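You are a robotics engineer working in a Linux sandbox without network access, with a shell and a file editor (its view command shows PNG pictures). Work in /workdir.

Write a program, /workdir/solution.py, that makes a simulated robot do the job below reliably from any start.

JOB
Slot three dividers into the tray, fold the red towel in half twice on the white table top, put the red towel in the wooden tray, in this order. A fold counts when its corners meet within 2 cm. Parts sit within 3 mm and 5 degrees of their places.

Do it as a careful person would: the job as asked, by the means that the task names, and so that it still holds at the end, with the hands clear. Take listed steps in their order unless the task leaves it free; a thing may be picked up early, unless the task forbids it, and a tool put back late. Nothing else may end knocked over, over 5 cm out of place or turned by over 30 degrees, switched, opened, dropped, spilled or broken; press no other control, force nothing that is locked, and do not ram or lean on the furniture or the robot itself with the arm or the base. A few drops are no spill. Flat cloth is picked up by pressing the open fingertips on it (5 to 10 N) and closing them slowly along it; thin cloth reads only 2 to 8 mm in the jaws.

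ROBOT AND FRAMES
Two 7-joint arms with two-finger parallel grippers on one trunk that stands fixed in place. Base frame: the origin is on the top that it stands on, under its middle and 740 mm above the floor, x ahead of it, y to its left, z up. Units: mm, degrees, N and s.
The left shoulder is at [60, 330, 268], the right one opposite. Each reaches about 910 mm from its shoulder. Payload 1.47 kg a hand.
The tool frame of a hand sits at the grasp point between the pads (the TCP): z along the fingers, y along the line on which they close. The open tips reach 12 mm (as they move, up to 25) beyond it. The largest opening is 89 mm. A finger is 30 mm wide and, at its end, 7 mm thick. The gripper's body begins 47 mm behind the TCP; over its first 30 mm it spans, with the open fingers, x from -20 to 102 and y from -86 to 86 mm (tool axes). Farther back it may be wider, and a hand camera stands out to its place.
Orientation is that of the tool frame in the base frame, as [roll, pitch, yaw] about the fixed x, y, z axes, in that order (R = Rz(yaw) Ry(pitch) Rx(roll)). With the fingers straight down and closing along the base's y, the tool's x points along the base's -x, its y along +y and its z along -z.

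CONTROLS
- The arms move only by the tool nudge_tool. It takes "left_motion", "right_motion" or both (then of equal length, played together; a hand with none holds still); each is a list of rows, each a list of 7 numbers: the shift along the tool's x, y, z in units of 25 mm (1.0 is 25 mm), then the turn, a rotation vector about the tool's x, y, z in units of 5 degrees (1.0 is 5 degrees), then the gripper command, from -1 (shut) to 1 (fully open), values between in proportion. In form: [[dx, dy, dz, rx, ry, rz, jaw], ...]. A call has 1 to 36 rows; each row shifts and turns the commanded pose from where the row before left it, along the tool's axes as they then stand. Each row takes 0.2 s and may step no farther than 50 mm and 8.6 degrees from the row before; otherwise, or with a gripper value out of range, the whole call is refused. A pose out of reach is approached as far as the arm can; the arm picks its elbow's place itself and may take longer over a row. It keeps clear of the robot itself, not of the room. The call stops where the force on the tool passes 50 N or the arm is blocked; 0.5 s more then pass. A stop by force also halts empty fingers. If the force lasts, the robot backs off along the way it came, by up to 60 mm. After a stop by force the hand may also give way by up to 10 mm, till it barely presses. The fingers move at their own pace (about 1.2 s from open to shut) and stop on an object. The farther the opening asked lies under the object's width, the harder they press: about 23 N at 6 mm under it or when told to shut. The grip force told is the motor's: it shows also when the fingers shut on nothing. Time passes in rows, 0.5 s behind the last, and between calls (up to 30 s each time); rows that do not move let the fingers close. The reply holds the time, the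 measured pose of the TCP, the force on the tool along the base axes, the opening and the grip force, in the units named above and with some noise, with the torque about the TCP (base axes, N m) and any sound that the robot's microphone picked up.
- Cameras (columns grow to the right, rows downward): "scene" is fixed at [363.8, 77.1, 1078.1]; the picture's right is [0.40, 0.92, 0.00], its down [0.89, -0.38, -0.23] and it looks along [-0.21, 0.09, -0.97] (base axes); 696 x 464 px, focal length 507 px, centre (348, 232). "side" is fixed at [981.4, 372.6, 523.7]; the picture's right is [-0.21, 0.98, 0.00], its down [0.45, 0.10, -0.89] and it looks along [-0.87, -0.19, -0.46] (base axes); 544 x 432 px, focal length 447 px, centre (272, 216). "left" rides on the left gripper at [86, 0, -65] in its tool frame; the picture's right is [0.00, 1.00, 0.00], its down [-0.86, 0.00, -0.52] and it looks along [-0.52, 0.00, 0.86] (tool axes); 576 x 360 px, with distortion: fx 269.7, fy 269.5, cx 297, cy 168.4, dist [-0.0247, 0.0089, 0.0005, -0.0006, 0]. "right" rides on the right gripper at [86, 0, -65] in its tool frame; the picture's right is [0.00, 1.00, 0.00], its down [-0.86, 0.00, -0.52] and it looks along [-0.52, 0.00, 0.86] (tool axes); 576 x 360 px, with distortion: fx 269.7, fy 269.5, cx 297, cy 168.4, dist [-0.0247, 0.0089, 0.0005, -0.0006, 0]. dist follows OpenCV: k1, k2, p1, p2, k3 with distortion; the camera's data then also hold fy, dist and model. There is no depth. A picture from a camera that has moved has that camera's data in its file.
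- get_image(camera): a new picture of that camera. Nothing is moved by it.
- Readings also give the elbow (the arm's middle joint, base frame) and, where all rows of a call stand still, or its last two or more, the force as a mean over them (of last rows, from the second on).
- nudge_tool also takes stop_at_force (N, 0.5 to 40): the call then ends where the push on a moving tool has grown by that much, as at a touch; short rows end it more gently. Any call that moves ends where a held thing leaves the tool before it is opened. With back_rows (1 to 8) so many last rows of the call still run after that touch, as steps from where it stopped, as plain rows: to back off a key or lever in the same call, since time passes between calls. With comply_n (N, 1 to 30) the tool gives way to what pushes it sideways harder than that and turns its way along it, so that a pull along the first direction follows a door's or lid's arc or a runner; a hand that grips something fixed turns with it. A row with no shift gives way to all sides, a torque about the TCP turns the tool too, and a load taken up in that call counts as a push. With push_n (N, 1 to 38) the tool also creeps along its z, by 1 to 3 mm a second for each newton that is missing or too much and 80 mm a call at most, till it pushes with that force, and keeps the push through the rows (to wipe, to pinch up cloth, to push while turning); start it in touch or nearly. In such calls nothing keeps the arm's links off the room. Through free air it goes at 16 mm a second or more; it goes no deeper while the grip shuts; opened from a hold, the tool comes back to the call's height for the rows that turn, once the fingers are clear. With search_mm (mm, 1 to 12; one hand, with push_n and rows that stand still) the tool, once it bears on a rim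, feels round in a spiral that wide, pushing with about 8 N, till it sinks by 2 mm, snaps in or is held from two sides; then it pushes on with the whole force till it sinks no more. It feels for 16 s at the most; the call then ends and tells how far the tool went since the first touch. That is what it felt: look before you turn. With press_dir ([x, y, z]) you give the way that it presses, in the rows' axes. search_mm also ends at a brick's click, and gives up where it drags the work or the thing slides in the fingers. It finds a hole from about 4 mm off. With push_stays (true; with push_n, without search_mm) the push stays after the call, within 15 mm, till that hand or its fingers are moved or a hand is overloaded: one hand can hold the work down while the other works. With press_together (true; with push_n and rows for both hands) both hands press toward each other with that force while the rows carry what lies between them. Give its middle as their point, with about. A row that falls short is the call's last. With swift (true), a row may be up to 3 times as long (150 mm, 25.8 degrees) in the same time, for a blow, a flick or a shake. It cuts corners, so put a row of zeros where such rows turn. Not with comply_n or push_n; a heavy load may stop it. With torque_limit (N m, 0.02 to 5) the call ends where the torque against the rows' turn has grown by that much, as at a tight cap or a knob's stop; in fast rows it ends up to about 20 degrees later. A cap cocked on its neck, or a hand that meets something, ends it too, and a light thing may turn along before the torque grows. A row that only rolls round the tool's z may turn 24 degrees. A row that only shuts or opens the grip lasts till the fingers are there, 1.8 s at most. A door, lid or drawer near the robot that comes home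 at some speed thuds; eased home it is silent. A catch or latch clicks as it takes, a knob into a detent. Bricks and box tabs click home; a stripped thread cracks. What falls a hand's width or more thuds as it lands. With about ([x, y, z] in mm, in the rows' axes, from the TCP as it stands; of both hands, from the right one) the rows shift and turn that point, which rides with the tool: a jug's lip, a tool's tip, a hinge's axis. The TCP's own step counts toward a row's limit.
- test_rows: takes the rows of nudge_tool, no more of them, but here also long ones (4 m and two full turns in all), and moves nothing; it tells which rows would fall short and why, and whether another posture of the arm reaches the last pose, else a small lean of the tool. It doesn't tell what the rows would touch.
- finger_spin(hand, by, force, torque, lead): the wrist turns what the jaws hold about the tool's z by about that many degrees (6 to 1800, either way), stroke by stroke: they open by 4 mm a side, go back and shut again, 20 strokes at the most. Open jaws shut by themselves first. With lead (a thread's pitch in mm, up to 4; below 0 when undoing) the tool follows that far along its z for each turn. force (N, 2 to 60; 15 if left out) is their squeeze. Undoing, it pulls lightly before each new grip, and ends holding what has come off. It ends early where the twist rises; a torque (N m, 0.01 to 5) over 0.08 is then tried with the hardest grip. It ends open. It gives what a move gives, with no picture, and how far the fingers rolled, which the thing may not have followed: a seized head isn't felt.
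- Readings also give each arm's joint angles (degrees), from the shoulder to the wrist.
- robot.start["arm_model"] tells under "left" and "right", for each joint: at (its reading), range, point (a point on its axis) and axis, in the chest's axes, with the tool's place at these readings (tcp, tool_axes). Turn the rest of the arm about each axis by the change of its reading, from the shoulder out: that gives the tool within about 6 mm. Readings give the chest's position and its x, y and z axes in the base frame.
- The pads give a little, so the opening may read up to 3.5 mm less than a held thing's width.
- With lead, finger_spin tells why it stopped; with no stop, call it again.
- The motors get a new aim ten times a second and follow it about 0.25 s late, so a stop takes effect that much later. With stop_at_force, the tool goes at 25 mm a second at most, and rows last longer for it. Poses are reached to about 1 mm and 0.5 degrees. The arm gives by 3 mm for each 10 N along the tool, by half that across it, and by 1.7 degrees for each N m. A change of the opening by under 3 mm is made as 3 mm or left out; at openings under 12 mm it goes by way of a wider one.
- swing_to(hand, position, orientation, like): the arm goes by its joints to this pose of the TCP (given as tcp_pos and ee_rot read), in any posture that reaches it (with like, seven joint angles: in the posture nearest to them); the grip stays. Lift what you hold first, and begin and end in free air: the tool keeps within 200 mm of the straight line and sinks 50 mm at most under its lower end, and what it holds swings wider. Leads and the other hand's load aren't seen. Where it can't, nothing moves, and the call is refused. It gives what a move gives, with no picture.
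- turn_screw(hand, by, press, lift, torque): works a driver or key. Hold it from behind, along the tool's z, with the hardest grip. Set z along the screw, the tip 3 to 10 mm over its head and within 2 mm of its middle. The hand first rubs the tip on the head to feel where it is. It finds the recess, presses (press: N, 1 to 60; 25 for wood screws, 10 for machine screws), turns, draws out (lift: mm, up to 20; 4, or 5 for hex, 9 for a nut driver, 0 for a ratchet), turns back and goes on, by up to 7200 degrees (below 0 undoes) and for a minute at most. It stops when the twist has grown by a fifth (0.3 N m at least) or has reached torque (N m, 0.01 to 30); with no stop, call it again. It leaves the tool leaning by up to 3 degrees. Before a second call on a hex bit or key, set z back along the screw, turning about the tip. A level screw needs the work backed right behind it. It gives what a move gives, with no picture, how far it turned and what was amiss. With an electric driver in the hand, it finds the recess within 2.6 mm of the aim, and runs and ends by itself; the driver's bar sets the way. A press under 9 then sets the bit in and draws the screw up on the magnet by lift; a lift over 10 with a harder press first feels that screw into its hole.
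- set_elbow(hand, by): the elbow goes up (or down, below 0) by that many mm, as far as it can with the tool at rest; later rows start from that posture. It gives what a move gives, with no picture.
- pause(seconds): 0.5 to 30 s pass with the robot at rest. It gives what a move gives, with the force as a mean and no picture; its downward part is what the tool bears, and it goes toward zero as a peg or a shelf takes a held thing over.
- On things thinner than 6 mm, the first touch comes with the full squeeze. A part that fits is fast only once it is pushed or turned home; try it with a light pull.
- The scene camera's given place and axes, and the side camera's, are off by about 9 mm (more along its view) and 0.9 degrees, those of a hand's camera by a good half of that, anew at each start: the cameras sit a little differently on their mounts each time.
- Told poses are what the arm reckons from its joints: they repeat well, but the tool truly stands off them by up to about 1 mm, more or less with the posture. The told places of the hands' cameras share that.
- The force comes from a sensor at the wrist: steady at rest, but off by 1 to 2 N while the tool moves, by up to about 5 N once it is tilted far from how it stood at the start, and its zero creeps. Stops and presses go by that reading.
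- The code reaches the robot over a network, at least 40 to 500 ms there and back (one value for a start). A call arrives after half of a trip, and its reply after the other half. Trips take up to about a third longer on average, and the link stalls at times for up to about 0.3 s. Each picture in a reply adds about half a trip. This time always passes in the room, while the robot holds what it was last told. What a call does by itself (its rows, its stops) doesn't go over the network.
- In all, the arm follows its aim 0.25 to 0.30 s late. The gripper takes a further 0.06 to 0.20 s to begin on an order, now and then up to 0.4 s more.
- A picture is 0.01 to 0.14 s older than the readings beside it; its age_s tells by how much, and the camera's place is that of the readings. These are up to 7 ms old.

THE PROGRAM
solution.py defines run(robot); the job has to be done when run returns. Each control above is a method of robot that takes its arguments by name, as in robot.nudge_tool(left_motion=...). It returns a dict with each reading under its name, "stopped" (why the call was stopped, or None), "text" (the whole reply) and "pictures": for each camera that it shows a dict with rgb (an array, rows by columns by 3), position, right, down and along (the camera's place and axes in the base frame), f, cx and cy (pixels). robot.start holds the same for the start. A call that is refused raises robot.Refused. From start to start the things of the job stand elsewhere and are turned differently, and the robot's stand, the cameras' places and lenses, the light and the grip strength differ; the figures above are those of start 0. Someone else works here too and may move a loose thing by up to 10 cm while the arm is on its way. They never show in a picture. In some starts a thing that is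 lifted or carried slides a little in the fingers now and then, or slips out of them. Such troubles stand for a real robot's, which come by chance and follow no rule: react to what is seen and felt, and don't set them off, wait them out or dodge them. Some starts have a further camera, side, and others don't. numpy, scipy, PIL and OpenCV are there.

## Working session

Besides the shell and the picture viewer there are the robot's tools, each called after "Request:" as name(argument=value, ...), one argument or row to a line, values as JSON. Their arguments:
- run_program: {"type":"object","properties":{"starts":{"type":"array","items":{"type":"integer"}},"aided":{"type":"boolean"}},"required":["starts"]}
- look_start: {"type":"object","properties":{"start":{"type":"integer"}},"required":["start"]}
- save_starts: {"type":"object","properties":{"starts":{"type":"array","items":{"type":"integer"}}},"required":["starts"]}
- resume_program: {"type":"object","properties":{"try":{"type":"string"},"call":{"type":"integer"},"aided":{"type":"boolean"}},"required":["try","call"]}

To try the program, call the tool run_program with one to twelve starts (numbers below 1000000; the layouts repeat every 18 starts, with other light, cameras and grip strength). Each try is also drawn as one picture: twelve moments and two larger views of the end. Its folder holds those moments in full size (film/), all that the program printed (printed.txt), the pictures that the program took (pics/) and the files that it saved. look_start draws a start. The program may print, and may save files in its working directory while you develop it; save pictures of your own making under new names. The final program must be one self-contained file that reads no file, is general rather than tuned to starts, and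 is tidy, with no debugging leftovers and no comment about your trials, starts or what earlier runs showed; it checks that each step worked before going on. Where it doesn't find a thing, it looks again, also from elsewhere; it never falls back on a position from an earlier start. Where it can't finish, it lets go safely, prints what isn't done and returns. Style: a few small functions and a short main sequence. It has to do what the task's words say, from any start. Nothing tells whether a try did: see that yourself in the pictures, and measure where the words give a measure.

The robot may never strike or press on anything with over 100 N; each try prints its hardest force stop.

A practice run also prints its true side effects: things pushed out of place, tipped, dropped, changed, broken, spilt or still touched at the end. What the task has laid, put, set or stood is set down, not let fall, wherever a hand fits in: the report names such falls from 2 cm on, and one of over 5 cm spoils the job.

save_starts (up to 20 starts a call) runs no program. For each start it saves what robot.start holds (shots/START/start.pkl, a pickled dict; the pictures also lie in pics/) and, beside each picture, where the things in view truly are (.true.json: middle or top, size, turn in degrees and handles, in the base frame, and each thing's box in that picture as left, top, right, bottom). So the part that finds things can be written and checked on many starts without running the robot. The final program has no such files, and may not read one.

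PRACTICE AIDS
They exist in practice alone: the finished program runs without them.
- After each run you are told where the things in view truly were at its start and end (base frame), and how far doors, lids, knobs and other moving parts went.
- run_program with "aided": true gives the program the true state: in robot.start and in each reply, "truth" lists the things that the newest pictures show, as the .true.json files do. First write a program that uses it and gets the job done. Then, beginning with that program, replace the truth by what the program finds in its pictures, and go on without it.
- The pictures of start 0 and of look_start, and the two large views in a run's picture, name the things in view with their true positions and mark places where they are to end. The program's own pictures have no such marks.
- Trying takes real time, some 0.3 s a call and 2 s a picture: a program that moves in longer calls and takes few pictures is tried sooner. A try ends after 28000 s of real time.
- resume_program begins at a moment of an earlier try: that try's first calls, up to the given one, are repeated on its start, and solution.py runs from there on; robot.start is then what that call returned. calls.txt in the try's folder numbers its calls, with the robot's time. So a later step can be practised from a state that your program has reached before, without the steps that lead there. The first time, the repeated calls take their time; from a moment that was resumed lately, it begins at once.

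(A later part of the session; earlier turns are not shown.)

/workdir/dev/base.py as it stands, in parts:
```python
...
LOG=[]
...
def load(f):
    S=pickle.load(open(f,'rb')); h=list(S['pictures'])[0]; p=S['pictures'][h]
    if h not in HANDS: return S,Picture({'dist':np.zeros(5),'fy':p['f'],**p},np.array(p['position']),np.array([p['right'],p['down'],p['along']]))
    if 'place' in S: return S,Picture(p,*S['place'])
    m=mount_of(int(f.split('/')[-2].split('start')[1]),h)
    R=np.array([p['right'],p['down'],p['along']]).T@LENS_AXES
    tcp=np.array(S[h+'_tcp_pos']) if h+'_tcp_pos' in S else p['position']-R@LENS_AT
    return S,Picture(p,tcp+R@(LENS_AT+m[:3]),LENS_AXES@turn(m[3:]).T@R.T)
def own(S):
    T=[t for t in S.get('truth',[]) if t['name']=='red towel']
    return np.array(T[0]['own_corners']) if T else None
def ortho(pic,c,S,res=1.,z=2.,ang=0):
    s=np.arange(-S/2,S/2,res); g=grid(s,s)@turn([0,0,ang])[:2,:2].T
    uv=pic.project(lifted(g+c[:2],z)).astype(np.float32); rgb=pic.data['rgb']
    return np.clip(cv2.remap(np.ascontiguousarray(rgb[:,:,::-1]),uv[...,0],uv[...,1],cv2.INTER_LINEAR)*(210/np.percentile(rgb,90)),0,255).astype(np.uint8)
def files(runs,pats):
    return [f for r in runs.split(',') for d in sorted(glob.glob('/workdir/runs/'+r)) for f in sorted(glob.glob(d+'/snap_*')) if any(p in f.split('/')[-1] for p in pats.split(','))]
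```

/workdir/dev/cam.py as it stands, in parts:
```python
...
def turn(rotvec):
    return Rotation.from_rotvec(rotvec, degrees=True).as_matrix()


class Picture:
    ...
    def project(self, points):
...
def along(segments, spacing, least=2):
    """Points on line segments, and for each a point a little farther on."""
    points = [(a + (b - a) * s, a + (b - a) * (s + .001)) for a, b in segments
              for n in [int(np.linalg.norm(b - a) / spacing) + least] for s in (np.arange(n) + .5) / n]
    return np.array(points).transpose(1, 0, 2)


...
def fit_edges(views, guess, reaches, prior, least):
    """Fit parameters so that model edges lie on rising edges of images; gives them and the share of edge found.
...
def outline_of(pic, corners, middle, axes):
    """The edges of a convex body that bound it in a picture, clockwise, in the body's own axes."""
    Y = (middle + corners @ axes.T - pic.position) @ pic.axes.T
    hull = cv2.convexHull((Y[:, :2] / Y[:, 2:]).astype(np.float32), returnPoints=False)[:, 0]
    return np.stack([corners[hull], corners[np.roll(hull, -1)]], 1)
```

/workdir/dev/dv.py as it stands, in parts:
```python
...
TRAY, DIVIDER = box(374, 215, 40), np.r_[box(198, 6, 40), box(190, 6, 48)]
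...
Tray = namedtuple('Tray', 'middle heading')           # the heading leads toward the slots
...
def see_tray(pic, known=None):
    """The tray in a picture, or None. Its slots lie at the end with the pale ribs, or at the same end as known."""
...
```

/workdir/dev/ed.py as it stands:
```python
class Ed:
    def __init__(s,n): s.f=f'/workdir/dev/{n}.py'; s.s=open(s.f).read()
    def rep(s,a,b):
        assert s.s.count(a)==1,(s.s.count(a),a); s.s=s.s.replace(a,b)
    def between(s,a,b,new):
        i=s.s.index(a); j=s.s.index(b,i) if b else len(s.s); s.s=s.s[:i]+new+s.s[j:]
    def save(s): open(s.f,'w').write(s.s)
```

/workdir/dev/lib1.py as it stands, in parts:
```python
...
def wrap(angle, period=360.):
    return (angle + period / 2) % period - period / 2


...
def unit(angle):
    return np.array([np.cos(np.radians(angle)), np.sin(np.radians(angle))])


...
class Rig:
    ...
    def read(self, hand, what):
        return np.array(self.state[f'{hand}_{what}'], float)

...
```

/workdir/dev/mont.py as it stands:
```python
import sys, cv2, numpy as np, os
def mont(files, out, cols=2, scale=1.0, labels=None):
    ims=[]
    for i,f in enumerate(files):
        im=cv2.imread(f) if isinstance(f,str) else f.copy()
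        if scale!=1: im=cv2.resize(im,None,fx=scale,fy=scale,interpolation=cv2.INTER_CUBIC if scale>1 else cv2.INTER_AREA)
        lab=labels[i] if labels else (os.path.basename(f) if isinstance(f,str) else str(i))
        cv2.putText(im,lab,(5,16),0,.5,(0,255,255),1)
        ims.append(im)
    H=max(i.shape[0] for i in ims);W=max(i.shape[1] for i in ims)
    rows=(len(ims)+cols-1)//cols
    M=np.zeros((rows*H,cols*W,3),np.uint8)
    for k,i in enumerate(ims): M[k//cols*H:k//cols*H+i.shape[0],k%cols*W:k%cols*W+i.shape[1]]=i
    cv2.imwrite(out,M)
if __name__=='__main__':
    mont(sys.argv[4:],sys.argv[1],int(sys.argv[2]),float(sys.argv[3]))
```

View /workdir/view/a.png

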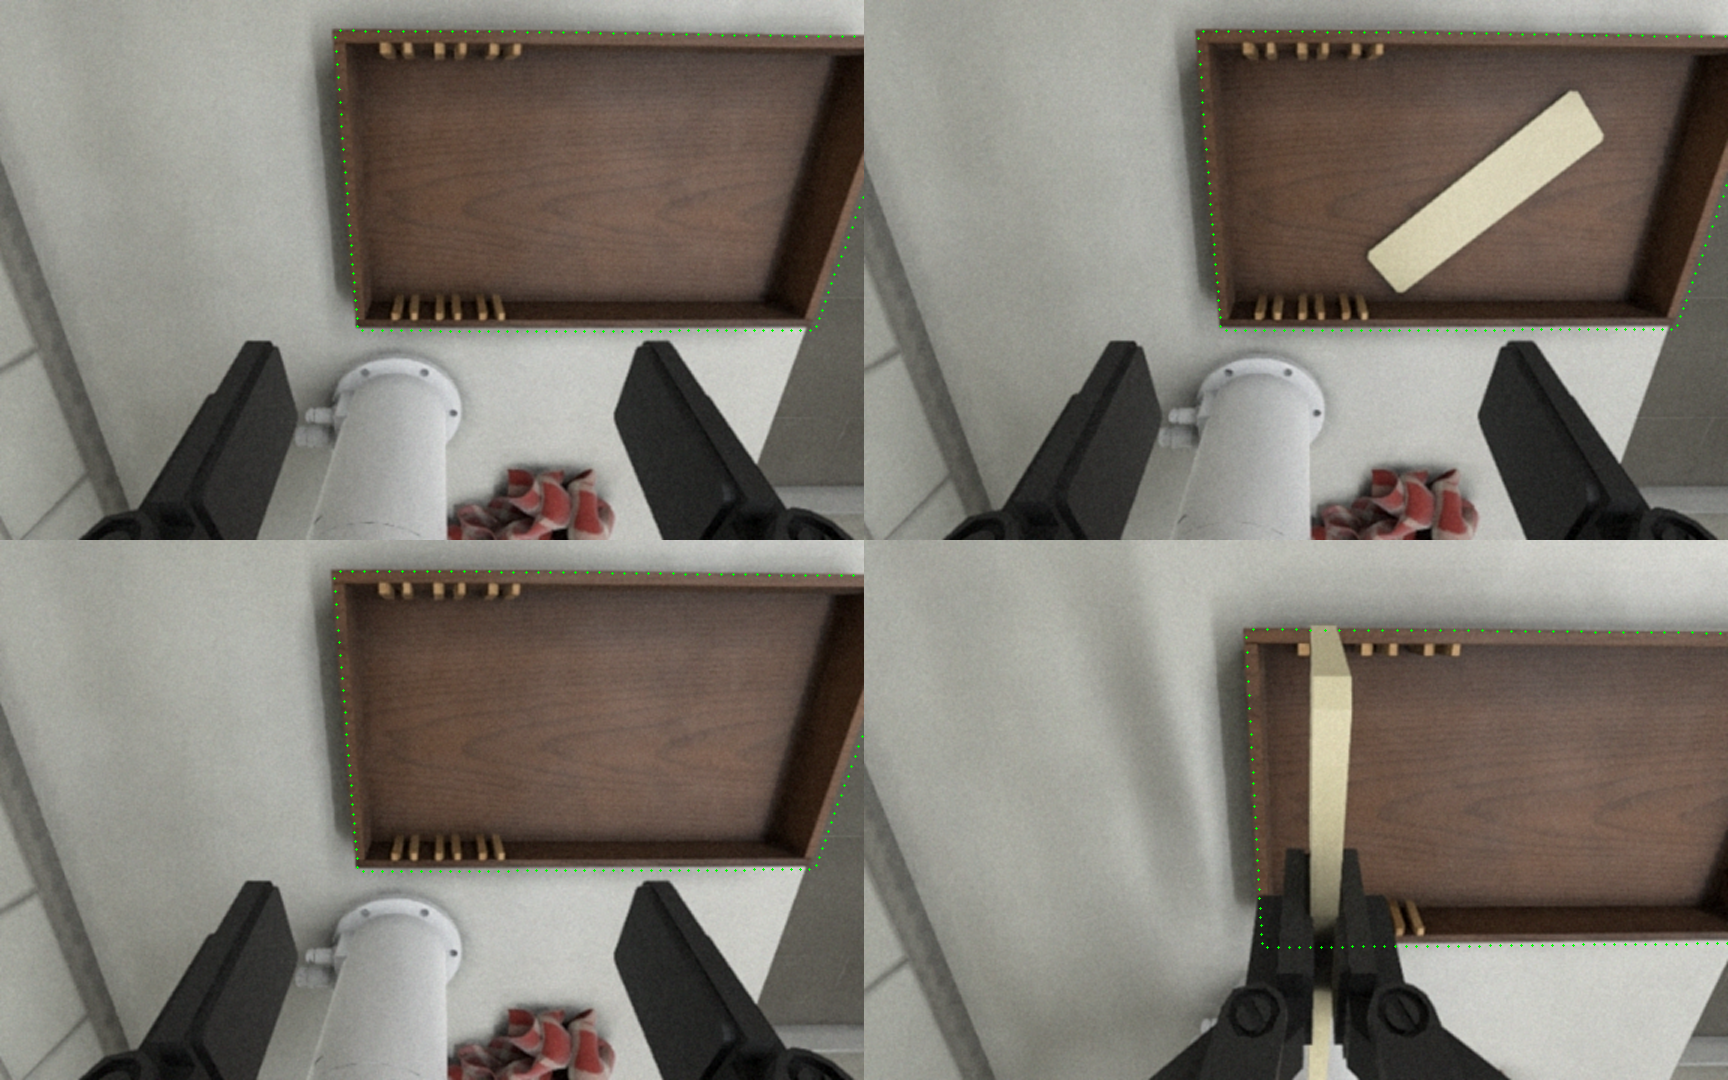

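```bash
cd /workdir/dev; cat > t31.py <<'E'
exec(open('/workdir/dev/base.py').read())
def rimimg(pic,k):
    rgb=cv2.GaussianBlur(np.float32(pic.data['rgb']),(0,0),.7)
    white=np.median(rgb[pic.gray>np.percentile(pic.gray,80)],axis=0)
    return np.float32(rgb/white@[-k,1,1])
def fit(pic,tr,img,least,free):
    outline = along(outline_of(pic, TRAY, np.r_[tr.middle, 20], turn([0, 0, tr.heading])), 3)
    def model(q):
        o=outline*[1,1+q[3]/215,1]
        return pic.project(np.r_[q[:2], 20] + o @ turn([0, 0, q[2]]).T)
    return fit_edges([(img,model)],np.r_[tr.middle,tr.heading,0],(6,3,1.5),np.array([.05,.05,.05,free]),least)
res={}
for st in (0,3,8,9,13,17,1,2,4,5,12,16):
    rows=[]
    for f in files(f'108_start{st}','insertdivider')[:5]:
        S,pic=load(f); T=[t for t in S['truth'] if t['name']=='wooden tray' and 'centre' in t]
        if not T: continue
        c=np.array(T[0]['centre'][:2]); hd=180 if c[1]>0 else 0
        tr=see_tray(pic,Tray(c,hd)); r=[]
        def err(m,h): return np.r_[m+112*unit(h)-c-112*unit(hd),wrap(h-hd-(T[0]['yaw']%180-90))]
        r.append(np.r_[err(tr.middle,tr.heading),float(LOG[-1].split()[-1])])
        for k,free in ((1.5,50),(1.5,.1)):
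            q,sh=fit(pic,tr,rimimg(pic,k),.03,free); r.append(np.r_[err(q[:2],q[2]),sh])
        rows.append(np.concatenate(r))
    rows=np.array(rows); print(st,len(rows),rows.mean(0),'sd',rows.std(0)[[0,4,8]],'w',round(q[3],1))
E
python t31.py
```

```text
0 5 [ 0.3  1.4 -0.1  0.7  0.3  1.4 -0.1  0.8  0.3  1.5 -0.1  0.9] sd [0.4 0.4 0.4] w -0.7
3 5 [0.4 1.6 0.1 0.7 0.5 1.7 0.1 0.8 0.5 1.9 0.1 0.8] sd [0.5 0.6 0.6] w -0.7
8 3 [-0.5  0.6  0.3  0.5 -0.3  1.3  0.2  0.8 -0.3  1.3  0.2  0.8] sd [0.5 0.4 0.4] w -1.9
9 3 [-0.3  0.7  0.   0.7 -0.3  1.1 -0.1  0.8 -0.3  1.1 -0.1  0.8] sd [0.2 0.4 0.4] w -0.8
13 5 [-2.6  1.7  0.1  0.6 -1.2  2.1 -0.1  0.8 -1.2  2.1 -0.1  0.8] sd [2.3 0.4 0.4] w -1.5
17 5 [-4.1  0.6  0.6  0.4 -1.8  1.5  0.2  0.8 -1.8  1.5  0.2  0.8] sd [0.7 0.1 0.1] w -2.1
1 5 [ 3.3 -1.9  0.4  0.5  1.4 -2.6  0.1  0.8  1.4 -2.6  0.1  0.8] sd [2.2 0.3 0.3] w -2.1
2 3 [ 0.3 -0.6  0.2  0.7  0.3 -0.9  0.2  0.9  0.3 -0.9  0.2  0.8] sd [0.1 0.2 0.2] w -0.8
4 3 [-0.  -0.5  0.1  0.7  0.  -1.   0.   0.8  0.  -1.   0.   0.8] sd [0.2 0.3 0.3] w -1.0
5 4 [ 0.5 -2.   0.1  0.7  0.4 -2.3  0.   0.8  0.4 -2.4  0.   0.8] sd [0.4 0.3 0.3] w -1.0
12 3 [ 0.3 -1.8 -0.   0.7  0.2 -2.2 -0.1  0.8  0.2 -2.2 -0.1  0.8] sd [0.5 0.4 0.4] w -1.1
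16 3 [ 1.5 -2.1  0.1  0.7  1.3 -2.5  0.   0.8  1.3 -2.5  0.   0.8] sd [0.2 0.2 0.2] w -1.2
```

```bash
cd /workdir/dev; python3 - <<'E'
from ed import Ed
e=Ed('dv')
e.rep("    q, share = fit_edges([(pic.gray, model)], q, (3, 1.5), .05, 4)","    q, share = fit_edges([(pic.unbrown, model)], q, (6, 3, 1.5), .05, .03)")
e.save()
e=Ed('cam')
e.rep("    def project(self, points):",'''    @cached_property
    def unbrown(self):
        """Per pixel: a measure that rises from brown wood to the white table, lit or in shadow."""
        rgb = cv2.GaussianBlur(np.float32(self.data['rgb']), (0, 0), .7)
        return rgb / np.median(rgb[self.gray > np.percentile(self.gray, 80)], axis=0) @ [-1.5, 1, 1]

    def project(self, points):''')
e.save()
e=Ed('div')
e.rep("[-along * np.sign(lever), across, 0]","[-1.2 - along * np.sign(lever), across, 0]")
e.save()
e=Ed('lib1')
e.rep("return self.jaw[hand] == 0 and self.read(hand, 'gripper_width') > .45","return self.jaw[hand] == 0 and self.read(hand, 'gripper_width') > .45 and self.read(hand, 'grasp_force') > 3")
e.save()
E
python3 - <<'E'
import pickle,glob,numpy as np
r=[]
for f in glob.glob('/workdir/runs/108_*/snap_*'):
    s=pickle.load(open(f,'rb'))
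    for h in ('left','right'):
        if s[h+'_gripper_width']<14: r.append((s[h+'_gripper_width'],s[h+'_grasp_force'],int(f.split('start')[1].split('/')[0])))
r=np.array(r); print(np.percentile(r[r[:,2]!=4,1],[0,1,5,50,100]), np.percentile(r[r[:,2]!=4,0],[0,1,5,50,100]))
E
python - <<'E'
import sys; sys.argv=['x']
exec(open('/workdir/dev/base.py').read())
L=[('0','032_,033_'),('9','031_,032_'),('16','054_,055_'),('13','057_'),('8','052_,053_'),('3','039_'),('8','041_'),('13','035_'),('12','035_'),('0','042_'),('5','053_')]
ims=[];labs=[]
for st,p in L:
  for f in files('108_start'+st,p):
    s,pic=load(f); C=own(s); im=pic.data['rgb'][:,:,::-1]; k=.78
    im=cv2.resize(np.clip(im*(200/np.percentile(im,90)),0,255).astype(np.uint8),None,fx=k,fy=k,interpolation=cv2.INTER_AREA)
    for i,(u,v) in enumerate((pic.project(C)*k).clip(-999,2999).astype(int).tolist()):
        cv2.circle(im,(u,v),2,(0,255,0),-1); cv2.putText(im,str(i),(u+5,v),0,.5,(255,0,0),1)
    ims.append(im); labs.append(st+' '+f.split('/')[-1][5:-4])
mont(ims,'/workdir/view/a.png',4,1,labs)
E
```

```text
[ 2.   2.8  4.9 23.1 29. ] [ 0.   1.1  1.5  2.5 13.3]
```

View /workdir/view/a.png

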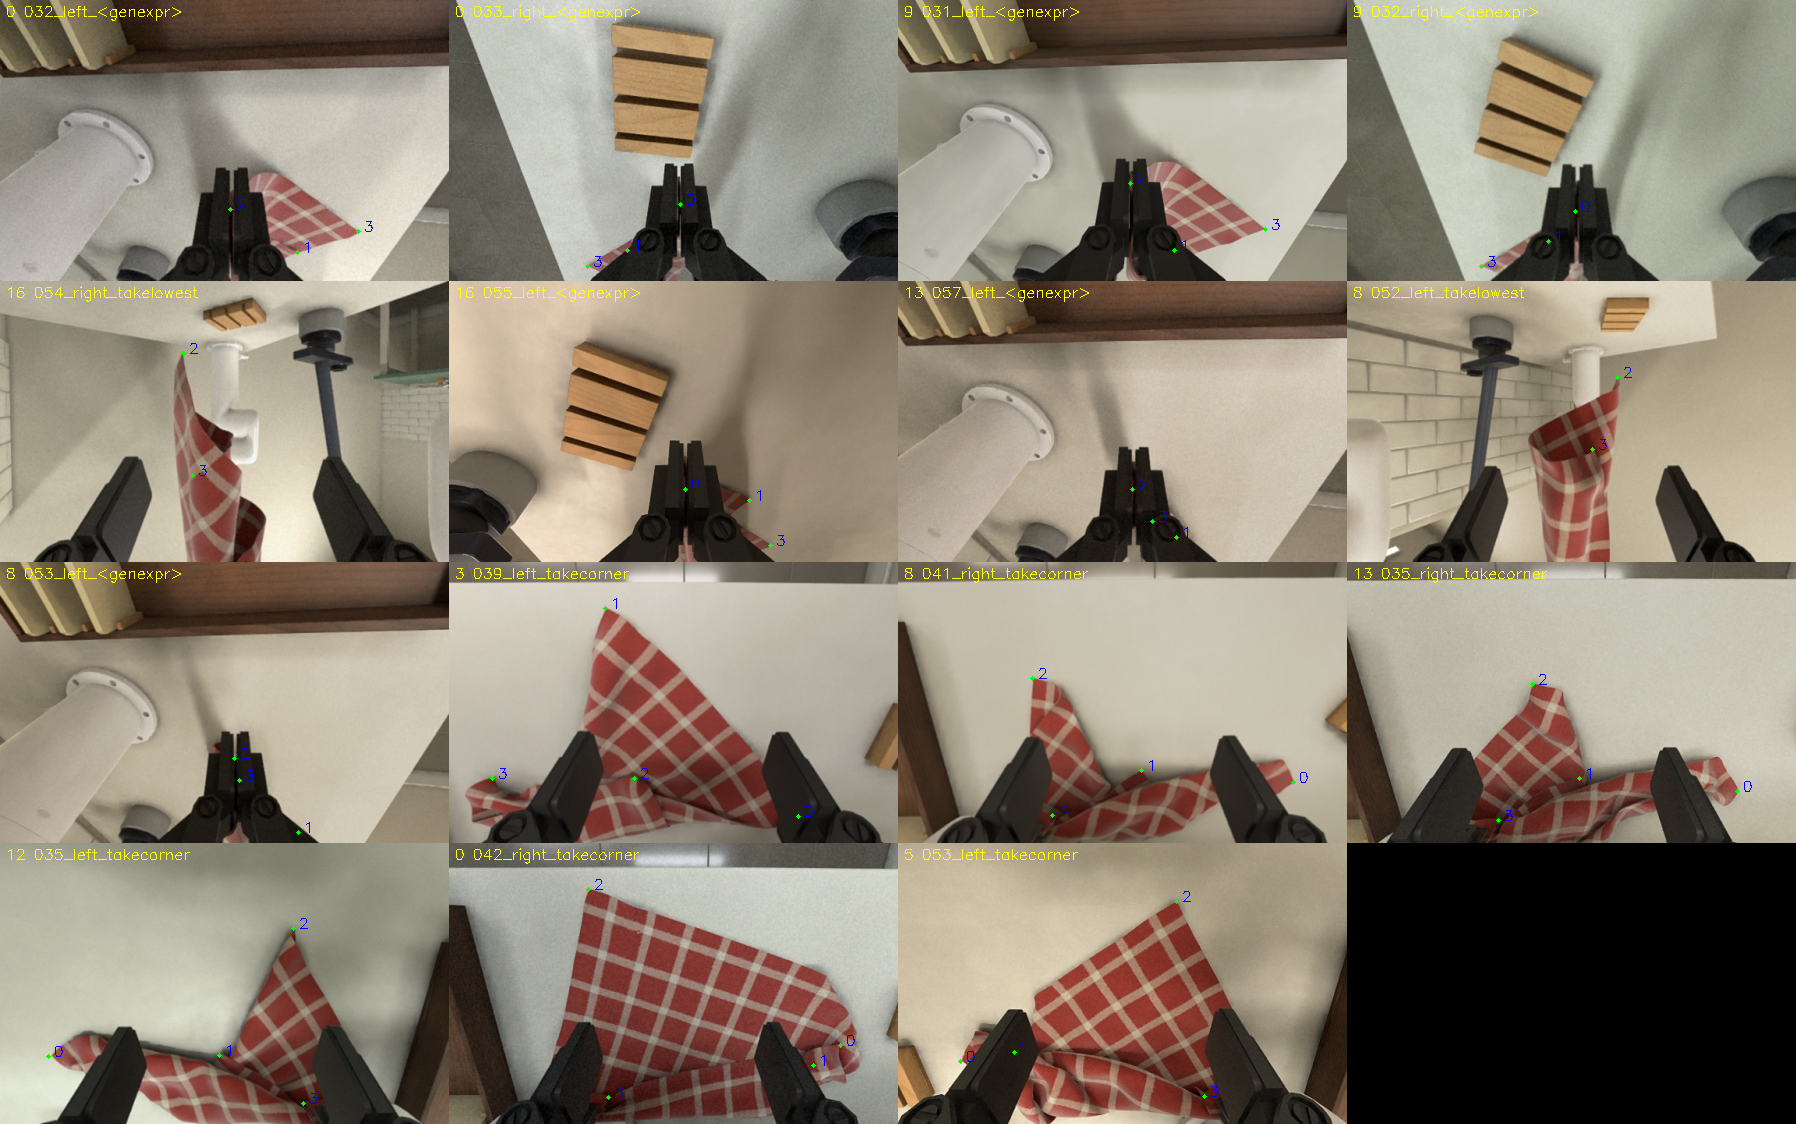

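```bash
cd /workdir/dev; sed -i "s/self.read(hand, 'grasp_force') > 3/self.read(hand, 'grasp_force') > 1/" lib1.py; for s in 0 9 1 16 2 5; do grep -A12 "^rect" ../runs/108_start$s/log.txt | grep pinched | sed -e 's/F\[[^]]*\]//g; s/  */ /g'; done; cat > t32.py <<'E'
exec(open('/workdir/dev/base.py').read())
ims=[];labs=[]
for st in (0,9,1,16,2,5):
    side=1 if st in (0,9) else -1
    a=files(f'108_start{st}','firstfold')[-1]; b=files(f'108_start{st}','secondfold')[0]
    for f,c,S in ((a,(350,150*side),500),(b,(310,150*side),400)):
        s,pic=load(f); im=ortho(pic,np.array(c,float),S,S/400)[::-1,::-1].copy()
        ims.append(im); labs.append(str(st))
mont(ims,'/workdir/view/a.png',4,1,labs)
E
python t32.py
```

```text
 S pinched t 546.5 call 280 | l [205 29 46 180 0 0] w6.9 | r [369 28 44 0 -10 0] w5.6 
 S pinched t 567.2 call 259 | l [ 208 26 45 -180 0 0] w6.8 | r [371 30 44 0 -10 0] w3.5 
 S pinched t 696.2 call 371 | l [374 -37 44 1 -11 1] w4.9 | r [218 -27 45 180 0 0] w13.3 
 S pinched t 733.2 call 351 | l [378 -32 43 0 -10 0] w4.8 | r [210 -28 45 180 0 0] w10.4 
 S pinched t 639.7 call 339 | l [365 -35 44 0 -11 0] w12.1 | r [211 -27 46 180 0 0] w10.8 
 S pinched t 635.5 call 308 | l [372 -36 44 0 -10 0] w12.2 | r [ 211 -28 45 -180 0 0] w12.2 
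```

View /workdir/view/a.png

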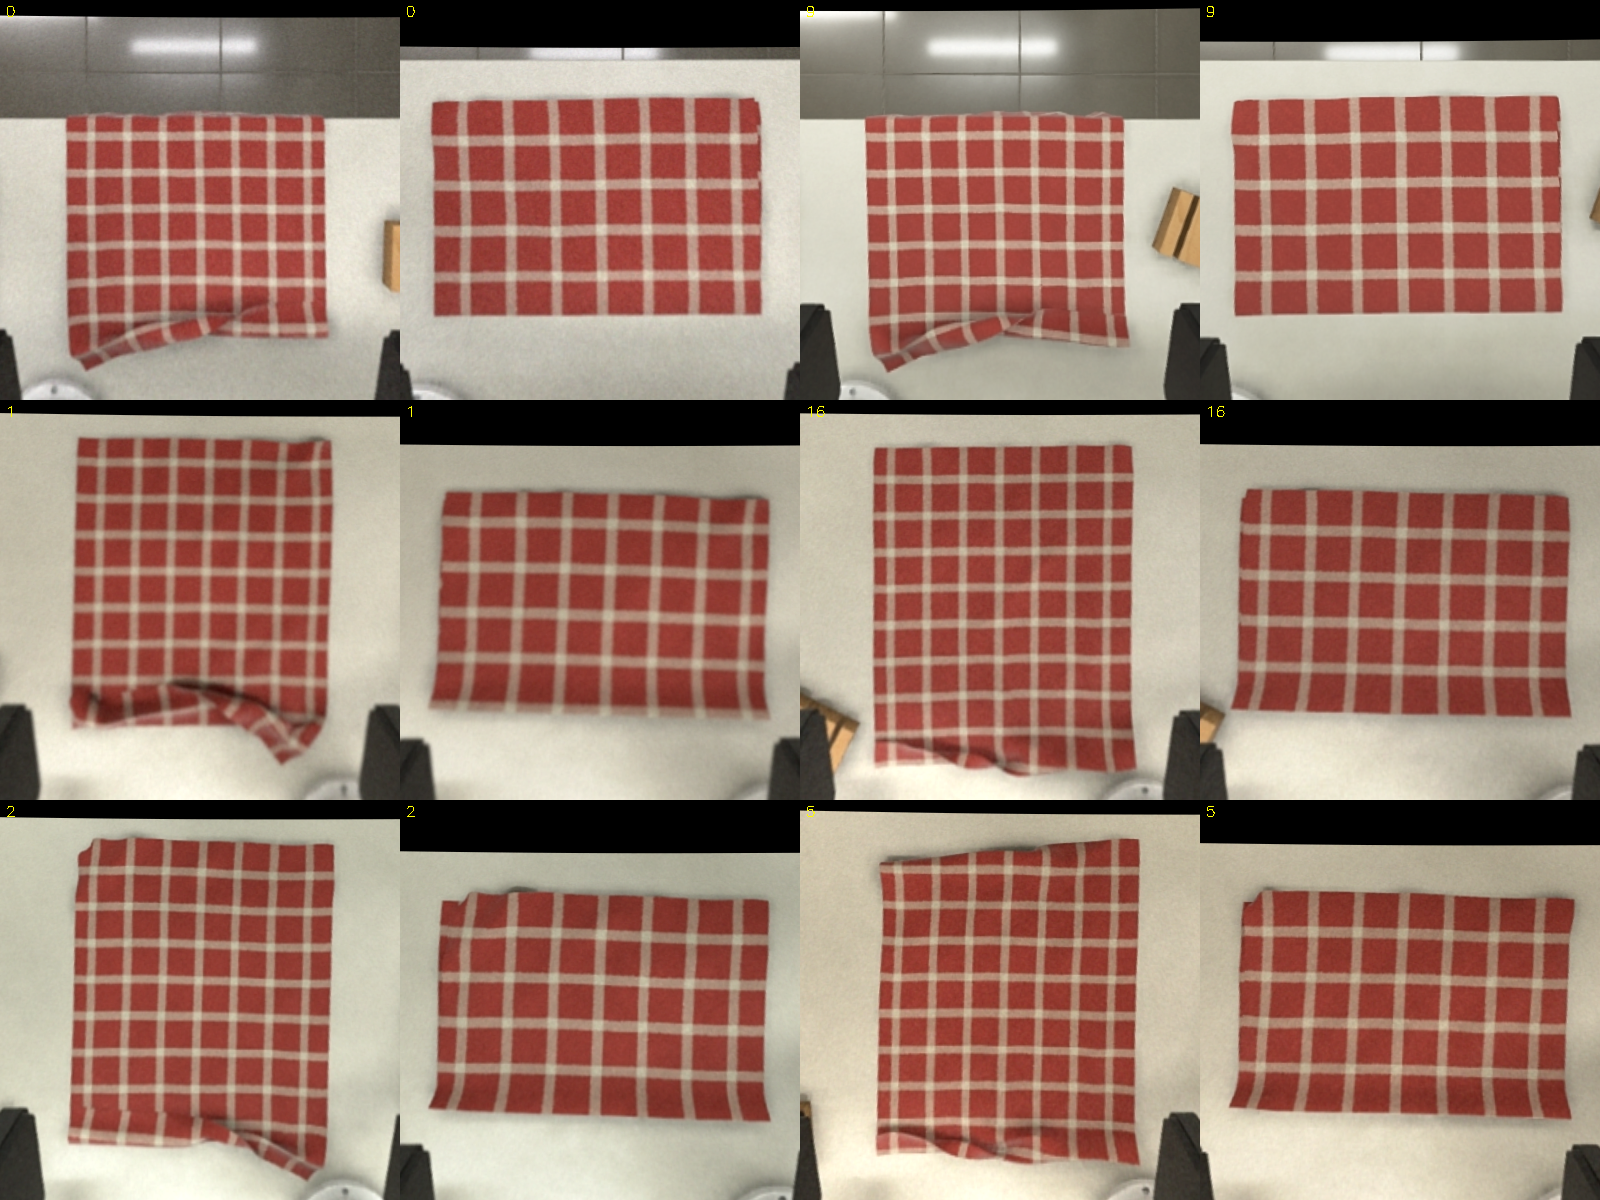

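```bash
cd /workdir; wc -l dev/*.py; cat dev/mk.sh; cat dev/lib1.py
```

```text
    28 dev/base.py
   157 dev/cam.py
    10 dev/cap.py
    61 dev/dbg.py
   222 dev/div.py
    97 dev/dv.py
   145 dev/e1.py
    69 dev/e10.py
    24 dev/e11.py
    20 dev/e12.py
    16 dev/e13.py
    13 dev/e14.py
    16 dev/e15.py
    13 dev/e2.py
    62 dev/e3.py
    20 dev/e4.py
    14 dev/e5.py
    30 dev/e6.py
    21 dev/e7.py
    56 dev/e8.py
    14 dev/e9.py
     7 dev/ed.py
    23 dev/geo.py
     8 dev/l7.py
     9 dev/lg.py
    63 dev/lib0.py
   226 dev/lib1.py
   155 dev/lib1_old.py
    50 dev/main.py
    16 dev/mont.py
    12 dev/oc.py
    14 dev/ov.py
    17 dev/ov2.py
    12 dev/sv.py
    16 dev/t1.py
     8 dev/t10.py
    15 dev/t11.py
    15 dev/t12.py
     4 dev/t13.py
    20 dev/t14.py
     7 dev/t15.py
     6 dev/t16.py
     9 dev/t17.py
     8 dev/t18.py
    17 dev/t19.py
    69 dev/t2.py
    17 dev/t20.py
    13 dev/t21.py
    12 dev/t22.py
    31 dev/t23.py
     8 dev/t24.py
    43 dev/t3.py
    11 dev/t30.py
    25 dev/t31.py
     9 dev/t32.py
    23 dev/t4.py
    14 dev/t5.py
    31 dev/t6.py
    16 dev/t7.py
     9 dev/t8.py
    13 dev/t9.py
    21 dev/tc.py
   393 dev/tow.py
   110 dev/tow0.py
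   270 dev/tow1.py
   246 dev/tow2.py
   344 dev/tow3.py
   342 dev/tow4.py
   340 dev/tow5.py
   360 dev/tow6.py
   356 dev/tow7.py
   361 dev/tow8.py
   151 dev/tv.py
   136 dev/tv3.py
   145 dev/tv5.py
   145 dev/tv6.py
   160 dev/tv8.py
    88 dev/tv_old.py
    72 dev/vis0.py
    86 dev/vis1.py
    25 dev/x1.py
    37 dev/x10.py
    16 dev/x11.py
    20 dev/x12.py
    16 dev/x13.py
    19 dev/x14.py
     6 dev/x15.py
     9 dev/x16.py
    16 dev/x17.py
    28 dev/x18.py
    14 dev/x19.py
    19 dev/x2.py
     9 dev/x20.py
    42 dev/x21.py
    48 dev/x22.py
     9 dev/x23.py
    31 dev/x24.py
    15 dev/x25.py
    23 dev/x26.py
    14 dev/x27.py
    23 dev/x3.py
    46 dev/x4.py
    14 dev/x5.py
    27 dev/x6.py
     7 dev/x7.py
    19 dev/x8.py
    25 dev/x9.py
    31 dev/xf.py
    29 dev/xi.py
    23 dev/xl.py
    36 dev/xp.py
    60 dev/xr.py
    65 dev/xr2.py
    24 dev/xs.py
     8 dev/zz.py
  7168 total
#!/bin/bash
cd /workdir; cat dev/lib1.py dev/cam.py dev/tv.py dev/dv.py dev/dbg.py $(for f in "$@"; do echo dev/$f.py; done) > solution.py; python3 -m py_compile solution.py && python3 -m pyflakes solution.py 2>/dev/null | grep undefined
from collections import namedtuple
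from contextlib import suppress
from functools import cached_property
from itertools import chain, product

import numpy as np
import cv2
from scipy.ndimage import gaussian_filter1d, map_coordinates, minimum_filter1d
from scipy.optimize import least_squares
from scipy.spatial.transform import Rotation

HANDS = ('left', 'right')
SHOULDER = {'left': np.array([60., 330.]), 'right': np.array([60., -330.])}
OTHER = {'left': 'right', 'right': 'left'}
SIDE = {'left': 1, 'right': -1}
OPEN = 89.


class Setback(Exception):
    """A step that didn't work out."""


def need(condition, otherwise):
    if not condition:
        raise Setback(otherwise)


def wrap(angle, period=360.):
    return (angle + period / 2) % period - period / 2


def heading_near(line, heading):
    """Of a line's two ways, the one nearer to a heading."""
    return heading + wrap(line - heading, 180)


def bearing(v):
    return np.degrees(np.arctan2(v[1], v[0]))


def unit(angle):
    return np.array([np.cos(np.radians(angle)), np.sin(np.radians(angle))])


def quadrant(angle):
    """A way and the way to its left, as columns."""
    return unit(angle + np.array([0, 90]))


def attitude(heading, pitch=0., roll=0.):
    """Tool axes: fingers down, camera side toward `heading`, fingers swung that way by `pitch` and to its left by `roll`."""
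    return Rotation.from_euler('ZXY', [heading, 180 + roll, pitch], degrees=True).as_matrix()


def angles_of(axes):
    heading, roll, pitch = Rotation.from_matrix(axes @ attitude(0)).as_euler('ZXY', degrees=True)
    return np.array([heading, -pitch, roll])


def full(pose):
    return np.r_[pose, 0., 0.][:6]


def lean(hand, point):
    """Outward tilt of the tool for points that an upright tool doesn't reach."""
    v = point[:2] - SHOULDER[hand]
    beyond = max(0., np.hypot(np.hypot(*v) - 76, point[2] - 22) - 625)
    within = max(0., np.interp(point[2], [40, 160], [215, 290]) - np.hypot(*v)) * min(1., 1.3 * unit(bearing(v))[0] ** 2)
    return Rotation.from_rotvec(np.r_[unit(bearing(v) - 90), 0] * (.28 * beyond - .2 * within), degrees=True).as_matrix()


def tool_axes(hand, pose):
    return lean(hand, pose) @ attitude(*pose[3:])


def pose_of(hand, point, axes):
    return np.r_[point, angles_of(lean(hand, point).T @ axes)]


class Rig:
    def __init__(self, robot):
        self.robot, self.state = robot, robot.start
        self.jaw = {hand: OPEN for hand in HANDS}
        self.mount = {}

    def call(self, name, **args):
        try:
            reply = getattr(self.robot, name)(**args)
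        except self.robot.Refused as refusal:
            raise Setback(f'the robot refused a move: {refusal}')
        if 't' in reply:
            self.state = reply
        return reply

    def read(self, hand, what):
        return np.array(self.state[f'{hand}_{what}'], float)

    def holds(self, hand):
        return self.jaw[hand] == 0 and self.read(hand, 'gripper_width') > .45 and self.read(hand, 'grasp_force') > 1

    def holders(self):
        return [hand for hand in HANDS if self.holds(hand)]

    def axes(self, hand):
        return Rotation.from_euler('xyz', self.read(hand, 'ee_rot'), degrees=True).as_matrix()

    def pose(self, hand):
        """[x, y, z, heading, pitch, roll]"""
        return pose_of(hand, self.read(hand, 'tcp_pos'), self.axes(hand))

    def polar(self, hand, pose):
        v = pose[:2] - SHOULDER[hand]
        return np.array([np.hypot(*v), bearing(v), pose[2], wrap(pose[3] - bearing(v)), *pose[4:]])

    def path(self, hand, goal, arc, n):
        a, b = self.polar(hand, self.pose(hand)), self.polar(hand, goal)
        s = np.linspace(0, 1, n + 1)[:, None]
        q = a + (b - a) * s
        xy = SHOULDER[hand] + q[:, :1] * unit(q[:, 1]).T if arc else self.pose(hand)[:2] * (1 - s) + goal[:2] * s
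        return np.c_[xy, q[:, 2], q[:, 1] + q[:, 3], q[:, 4:]]

    def follow(self, paths, **options):
        """Run the hands through lists of poses, in step."""
        frames = {hand: [(self.read(hand, 'tcp_pos'), self.axes(hand))] + [(pose[:3], tool_axes(hand, pose)) for pose in path]
                  for hand, path in paths.items()}
        legs = [[(q - p, R, Rotation.from_matrix(R.T @ Q).as_rotvec(degrees=True)) for (p, R), (q, Q) in zip(f, f[1:])]
                for f in frames.values()]
        rows = []
        for leg in zip(*legs):
            n = int(max(max(np.linalg.norm(shift) / 49, np.linalg.norm(spin) / 8.4) for shift, _, spin in leg)) + 1
            rows += [[np.r_[shift @ R @ turn(spin * i / n) / 25 / n, spin / 5 / n, 2 * self.jaw[hand] / OPEN - 1].tolist()
                      for hand, (shift, R, spin) in zip(paths, leg)] for i in range(n)]
        for i in range(0, len(rows), 36):
            motions = {f'{hand}_motion': list(motion) for hand, motion in zip(paths, zip(*rows[i:i + 36]))}
            stopped = self.call('nudge_tool', **motions, **options)['stopped']
            if stopped:
                return stopped

    def move(self, goals, step=45., arc=False, **options):
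        """Move hands to their goals together, straight or round their shoulders; tells whether they got there."""
        goals = {hand: full(goal) for hand, goal in goals.items()}
        for _ in range(3):
            legs = np.concatenate([np.diff(self.path(hand, goal, arc, 20), axis=0) for hand, goal in goals.items()])
            n = int(20 * max(np.linalg.norm(legs[:, :3], axis=1).max() / step, np.abs(legs[:, 3:]).sum(1).max() / 7.5)) + 1
            holding = self.holders()
            stopped = self.follow({hand: self.path(hand, goal, arc, n)[1:] for hand, goal in goals.items()}, **options)
            if not stopped or 'left the tool' not in stopped or self.holders() != holding:
                break
        return not stopped and all(np.linalg.norm(self.pose(hand)[:3] - goal[:3]) < 15 for hand, goal in goals.items())

    def shift(self, hand, z, step=30., **options):
        pose = self.pose(hand)
        pose[2] = z
        return self.move({hand: pose}, step, **options)

    def posture(self, hand, pose):
        """Joint angles for a pose, with the elbow in the upright plane through the shoulder."""
        model = self.robot.start['arm_model'][hand]
        points, axes = np.array(model['point']), np.array(model['axis'])
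        target = pose[:3] - self.robot.start['chest position']

        def miss(free):
            turns = Rotation.from_rotvec(axes * (np.insert(free, 2, 0) - model['at'])[:, None], degrees=True).as_matrix()
            p, R = np.array(model['tcp']), np.array(model['tool_axes']).T
            for point, turn in zip(points[::-1], turns[::-1]):
                p, R = point + turn @ (p - point), turn @ R
            return np.r_[p - target, 100 * (R - tool_axes(hand, pose)).ravel()]

        sign = -axes[0, 2]
        _, azimuth, _, twist = self.polar(hand, pose)[:4]
        return np.insert(least_squares(miss, [-sign * azimuth, -10, 130, 0, 60, sign * twist]).x, 2, 0)

    def swing(self, hand, goal, spin=0.):
        """Go to a pose by the joints, or straight in from the free middle; `spin` turns the shoulder under an upright upper arm."""
        def reached(pose):
            angles = Rotation.from_matrix(tool_axes(hand, pose)).as_euler('xyz', degrees=True)
            like = self.posture(hand, pose) + spin * np.array([1, 0, -1, 0, 0, 0, 0])
            try:
                return self.call('swing_to', hand=hand, position=pose[:3].tolist(), orientation=angles.tolist(), like=like.tolist())
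            except Setback:
                log('REFUSED', hand, pose) #D
                return None

        goal = full(goal)
        sweep = abs(self.polar(hand, goal)[1] - self.polar(hand, self.pose(hand))[1])
        if not all(map(reached, self.path(hand, goal, True, int(sweep // 70) + 1)[1:])):
            if goal[1] * SIDE[hand] < 0:
                reached(np.r_[270, .35 * goal[1], max(goal[2], 170), goal[3:]])
            self.move({hand: goal}, arc=goal[1] * SIDE[hand] > 0, stop_at_force=10)

    def grip(self, openings, rows=1, drift=(0., 0.), roll=0., **options):
        """Set the jaws, while the hands shift by `drift` on the level and the fingers swing that way by `roll`."""
        motions = {}
        for hand, opening in openings.items():
            shift = np.r_[drift, 0] @ self.axes(hand) / 25 / rows
            steps = np.linspace(self.jaw[hand], opening, rows + 1)[1:]
            motions[f'{hand}_motion'] = [np.r_[shift, roll * np.sign(shift[1]) / 5 / rows, 0, 0, 2 * s / OPEN - 1].tolist() for s in steps]
            self.jaw[hand] = opening
        return self.call('nudge_tool', **motions, **options)['stopped']

    def calibrate(self):
        """Park the hands and find out how their cameras sit."""
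        for hand in sorted(HANDS, key=lambda hand: -SIDE[hand] * self.pose(hand)[1]):
            self.park(hand)
            self.mount[hand] = find_mount([shot['pictures'][hand] for shot in (self.robot.start, self.call('get_image', camera=hand))])[0]

    def picture(self, hand):
        data = self.call('get_image', camera=hand)['pictures'][hand]
        tool, mount = np.array([data['right'], data['down'], data['along']]).T @ LENS_AXES, self.mount[hand]
        return Picture(data, self.read(hand, 'tcp_pos') + tool @ (LENS_AT + mount[:3]), LENS_AXES @ (tool @ turn(mount[3:])).T)

    def look(self, hand, spot, height, heading=0., pitch=12.):
        """Picture from `height` above `spot`, between the open fingers."""
        if self.jaw[hand] != OPEN:
            self.grip({hand: OPEN})
        self.swing(hand, [*(np.r_[spot[:2], height] - attitude(heading, pitch) @ LENS_AT), heading, pitch])
        return self.picture(hand)

    def park(self, hand):
        self.swing(hand, [*(SHOULDER[hand] + 300 * unit(30 * SIDE[hand])), 400, 0, 10])

    def stand_clear(self, hand):
        """Park with the upper arm upright, which leaves the most room beside the arm's foot."""
        pose = [*(SHOULDER[hand] + 460 * unit(20 * SIDE[hand])), 440, 20 * SIDE[hand]]
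        if np.linalg.norm(self.pose(hand)[:3] - pose[:3]) > 10:
            self.swing(hand, pose, 85 * SIDE[hand])
```

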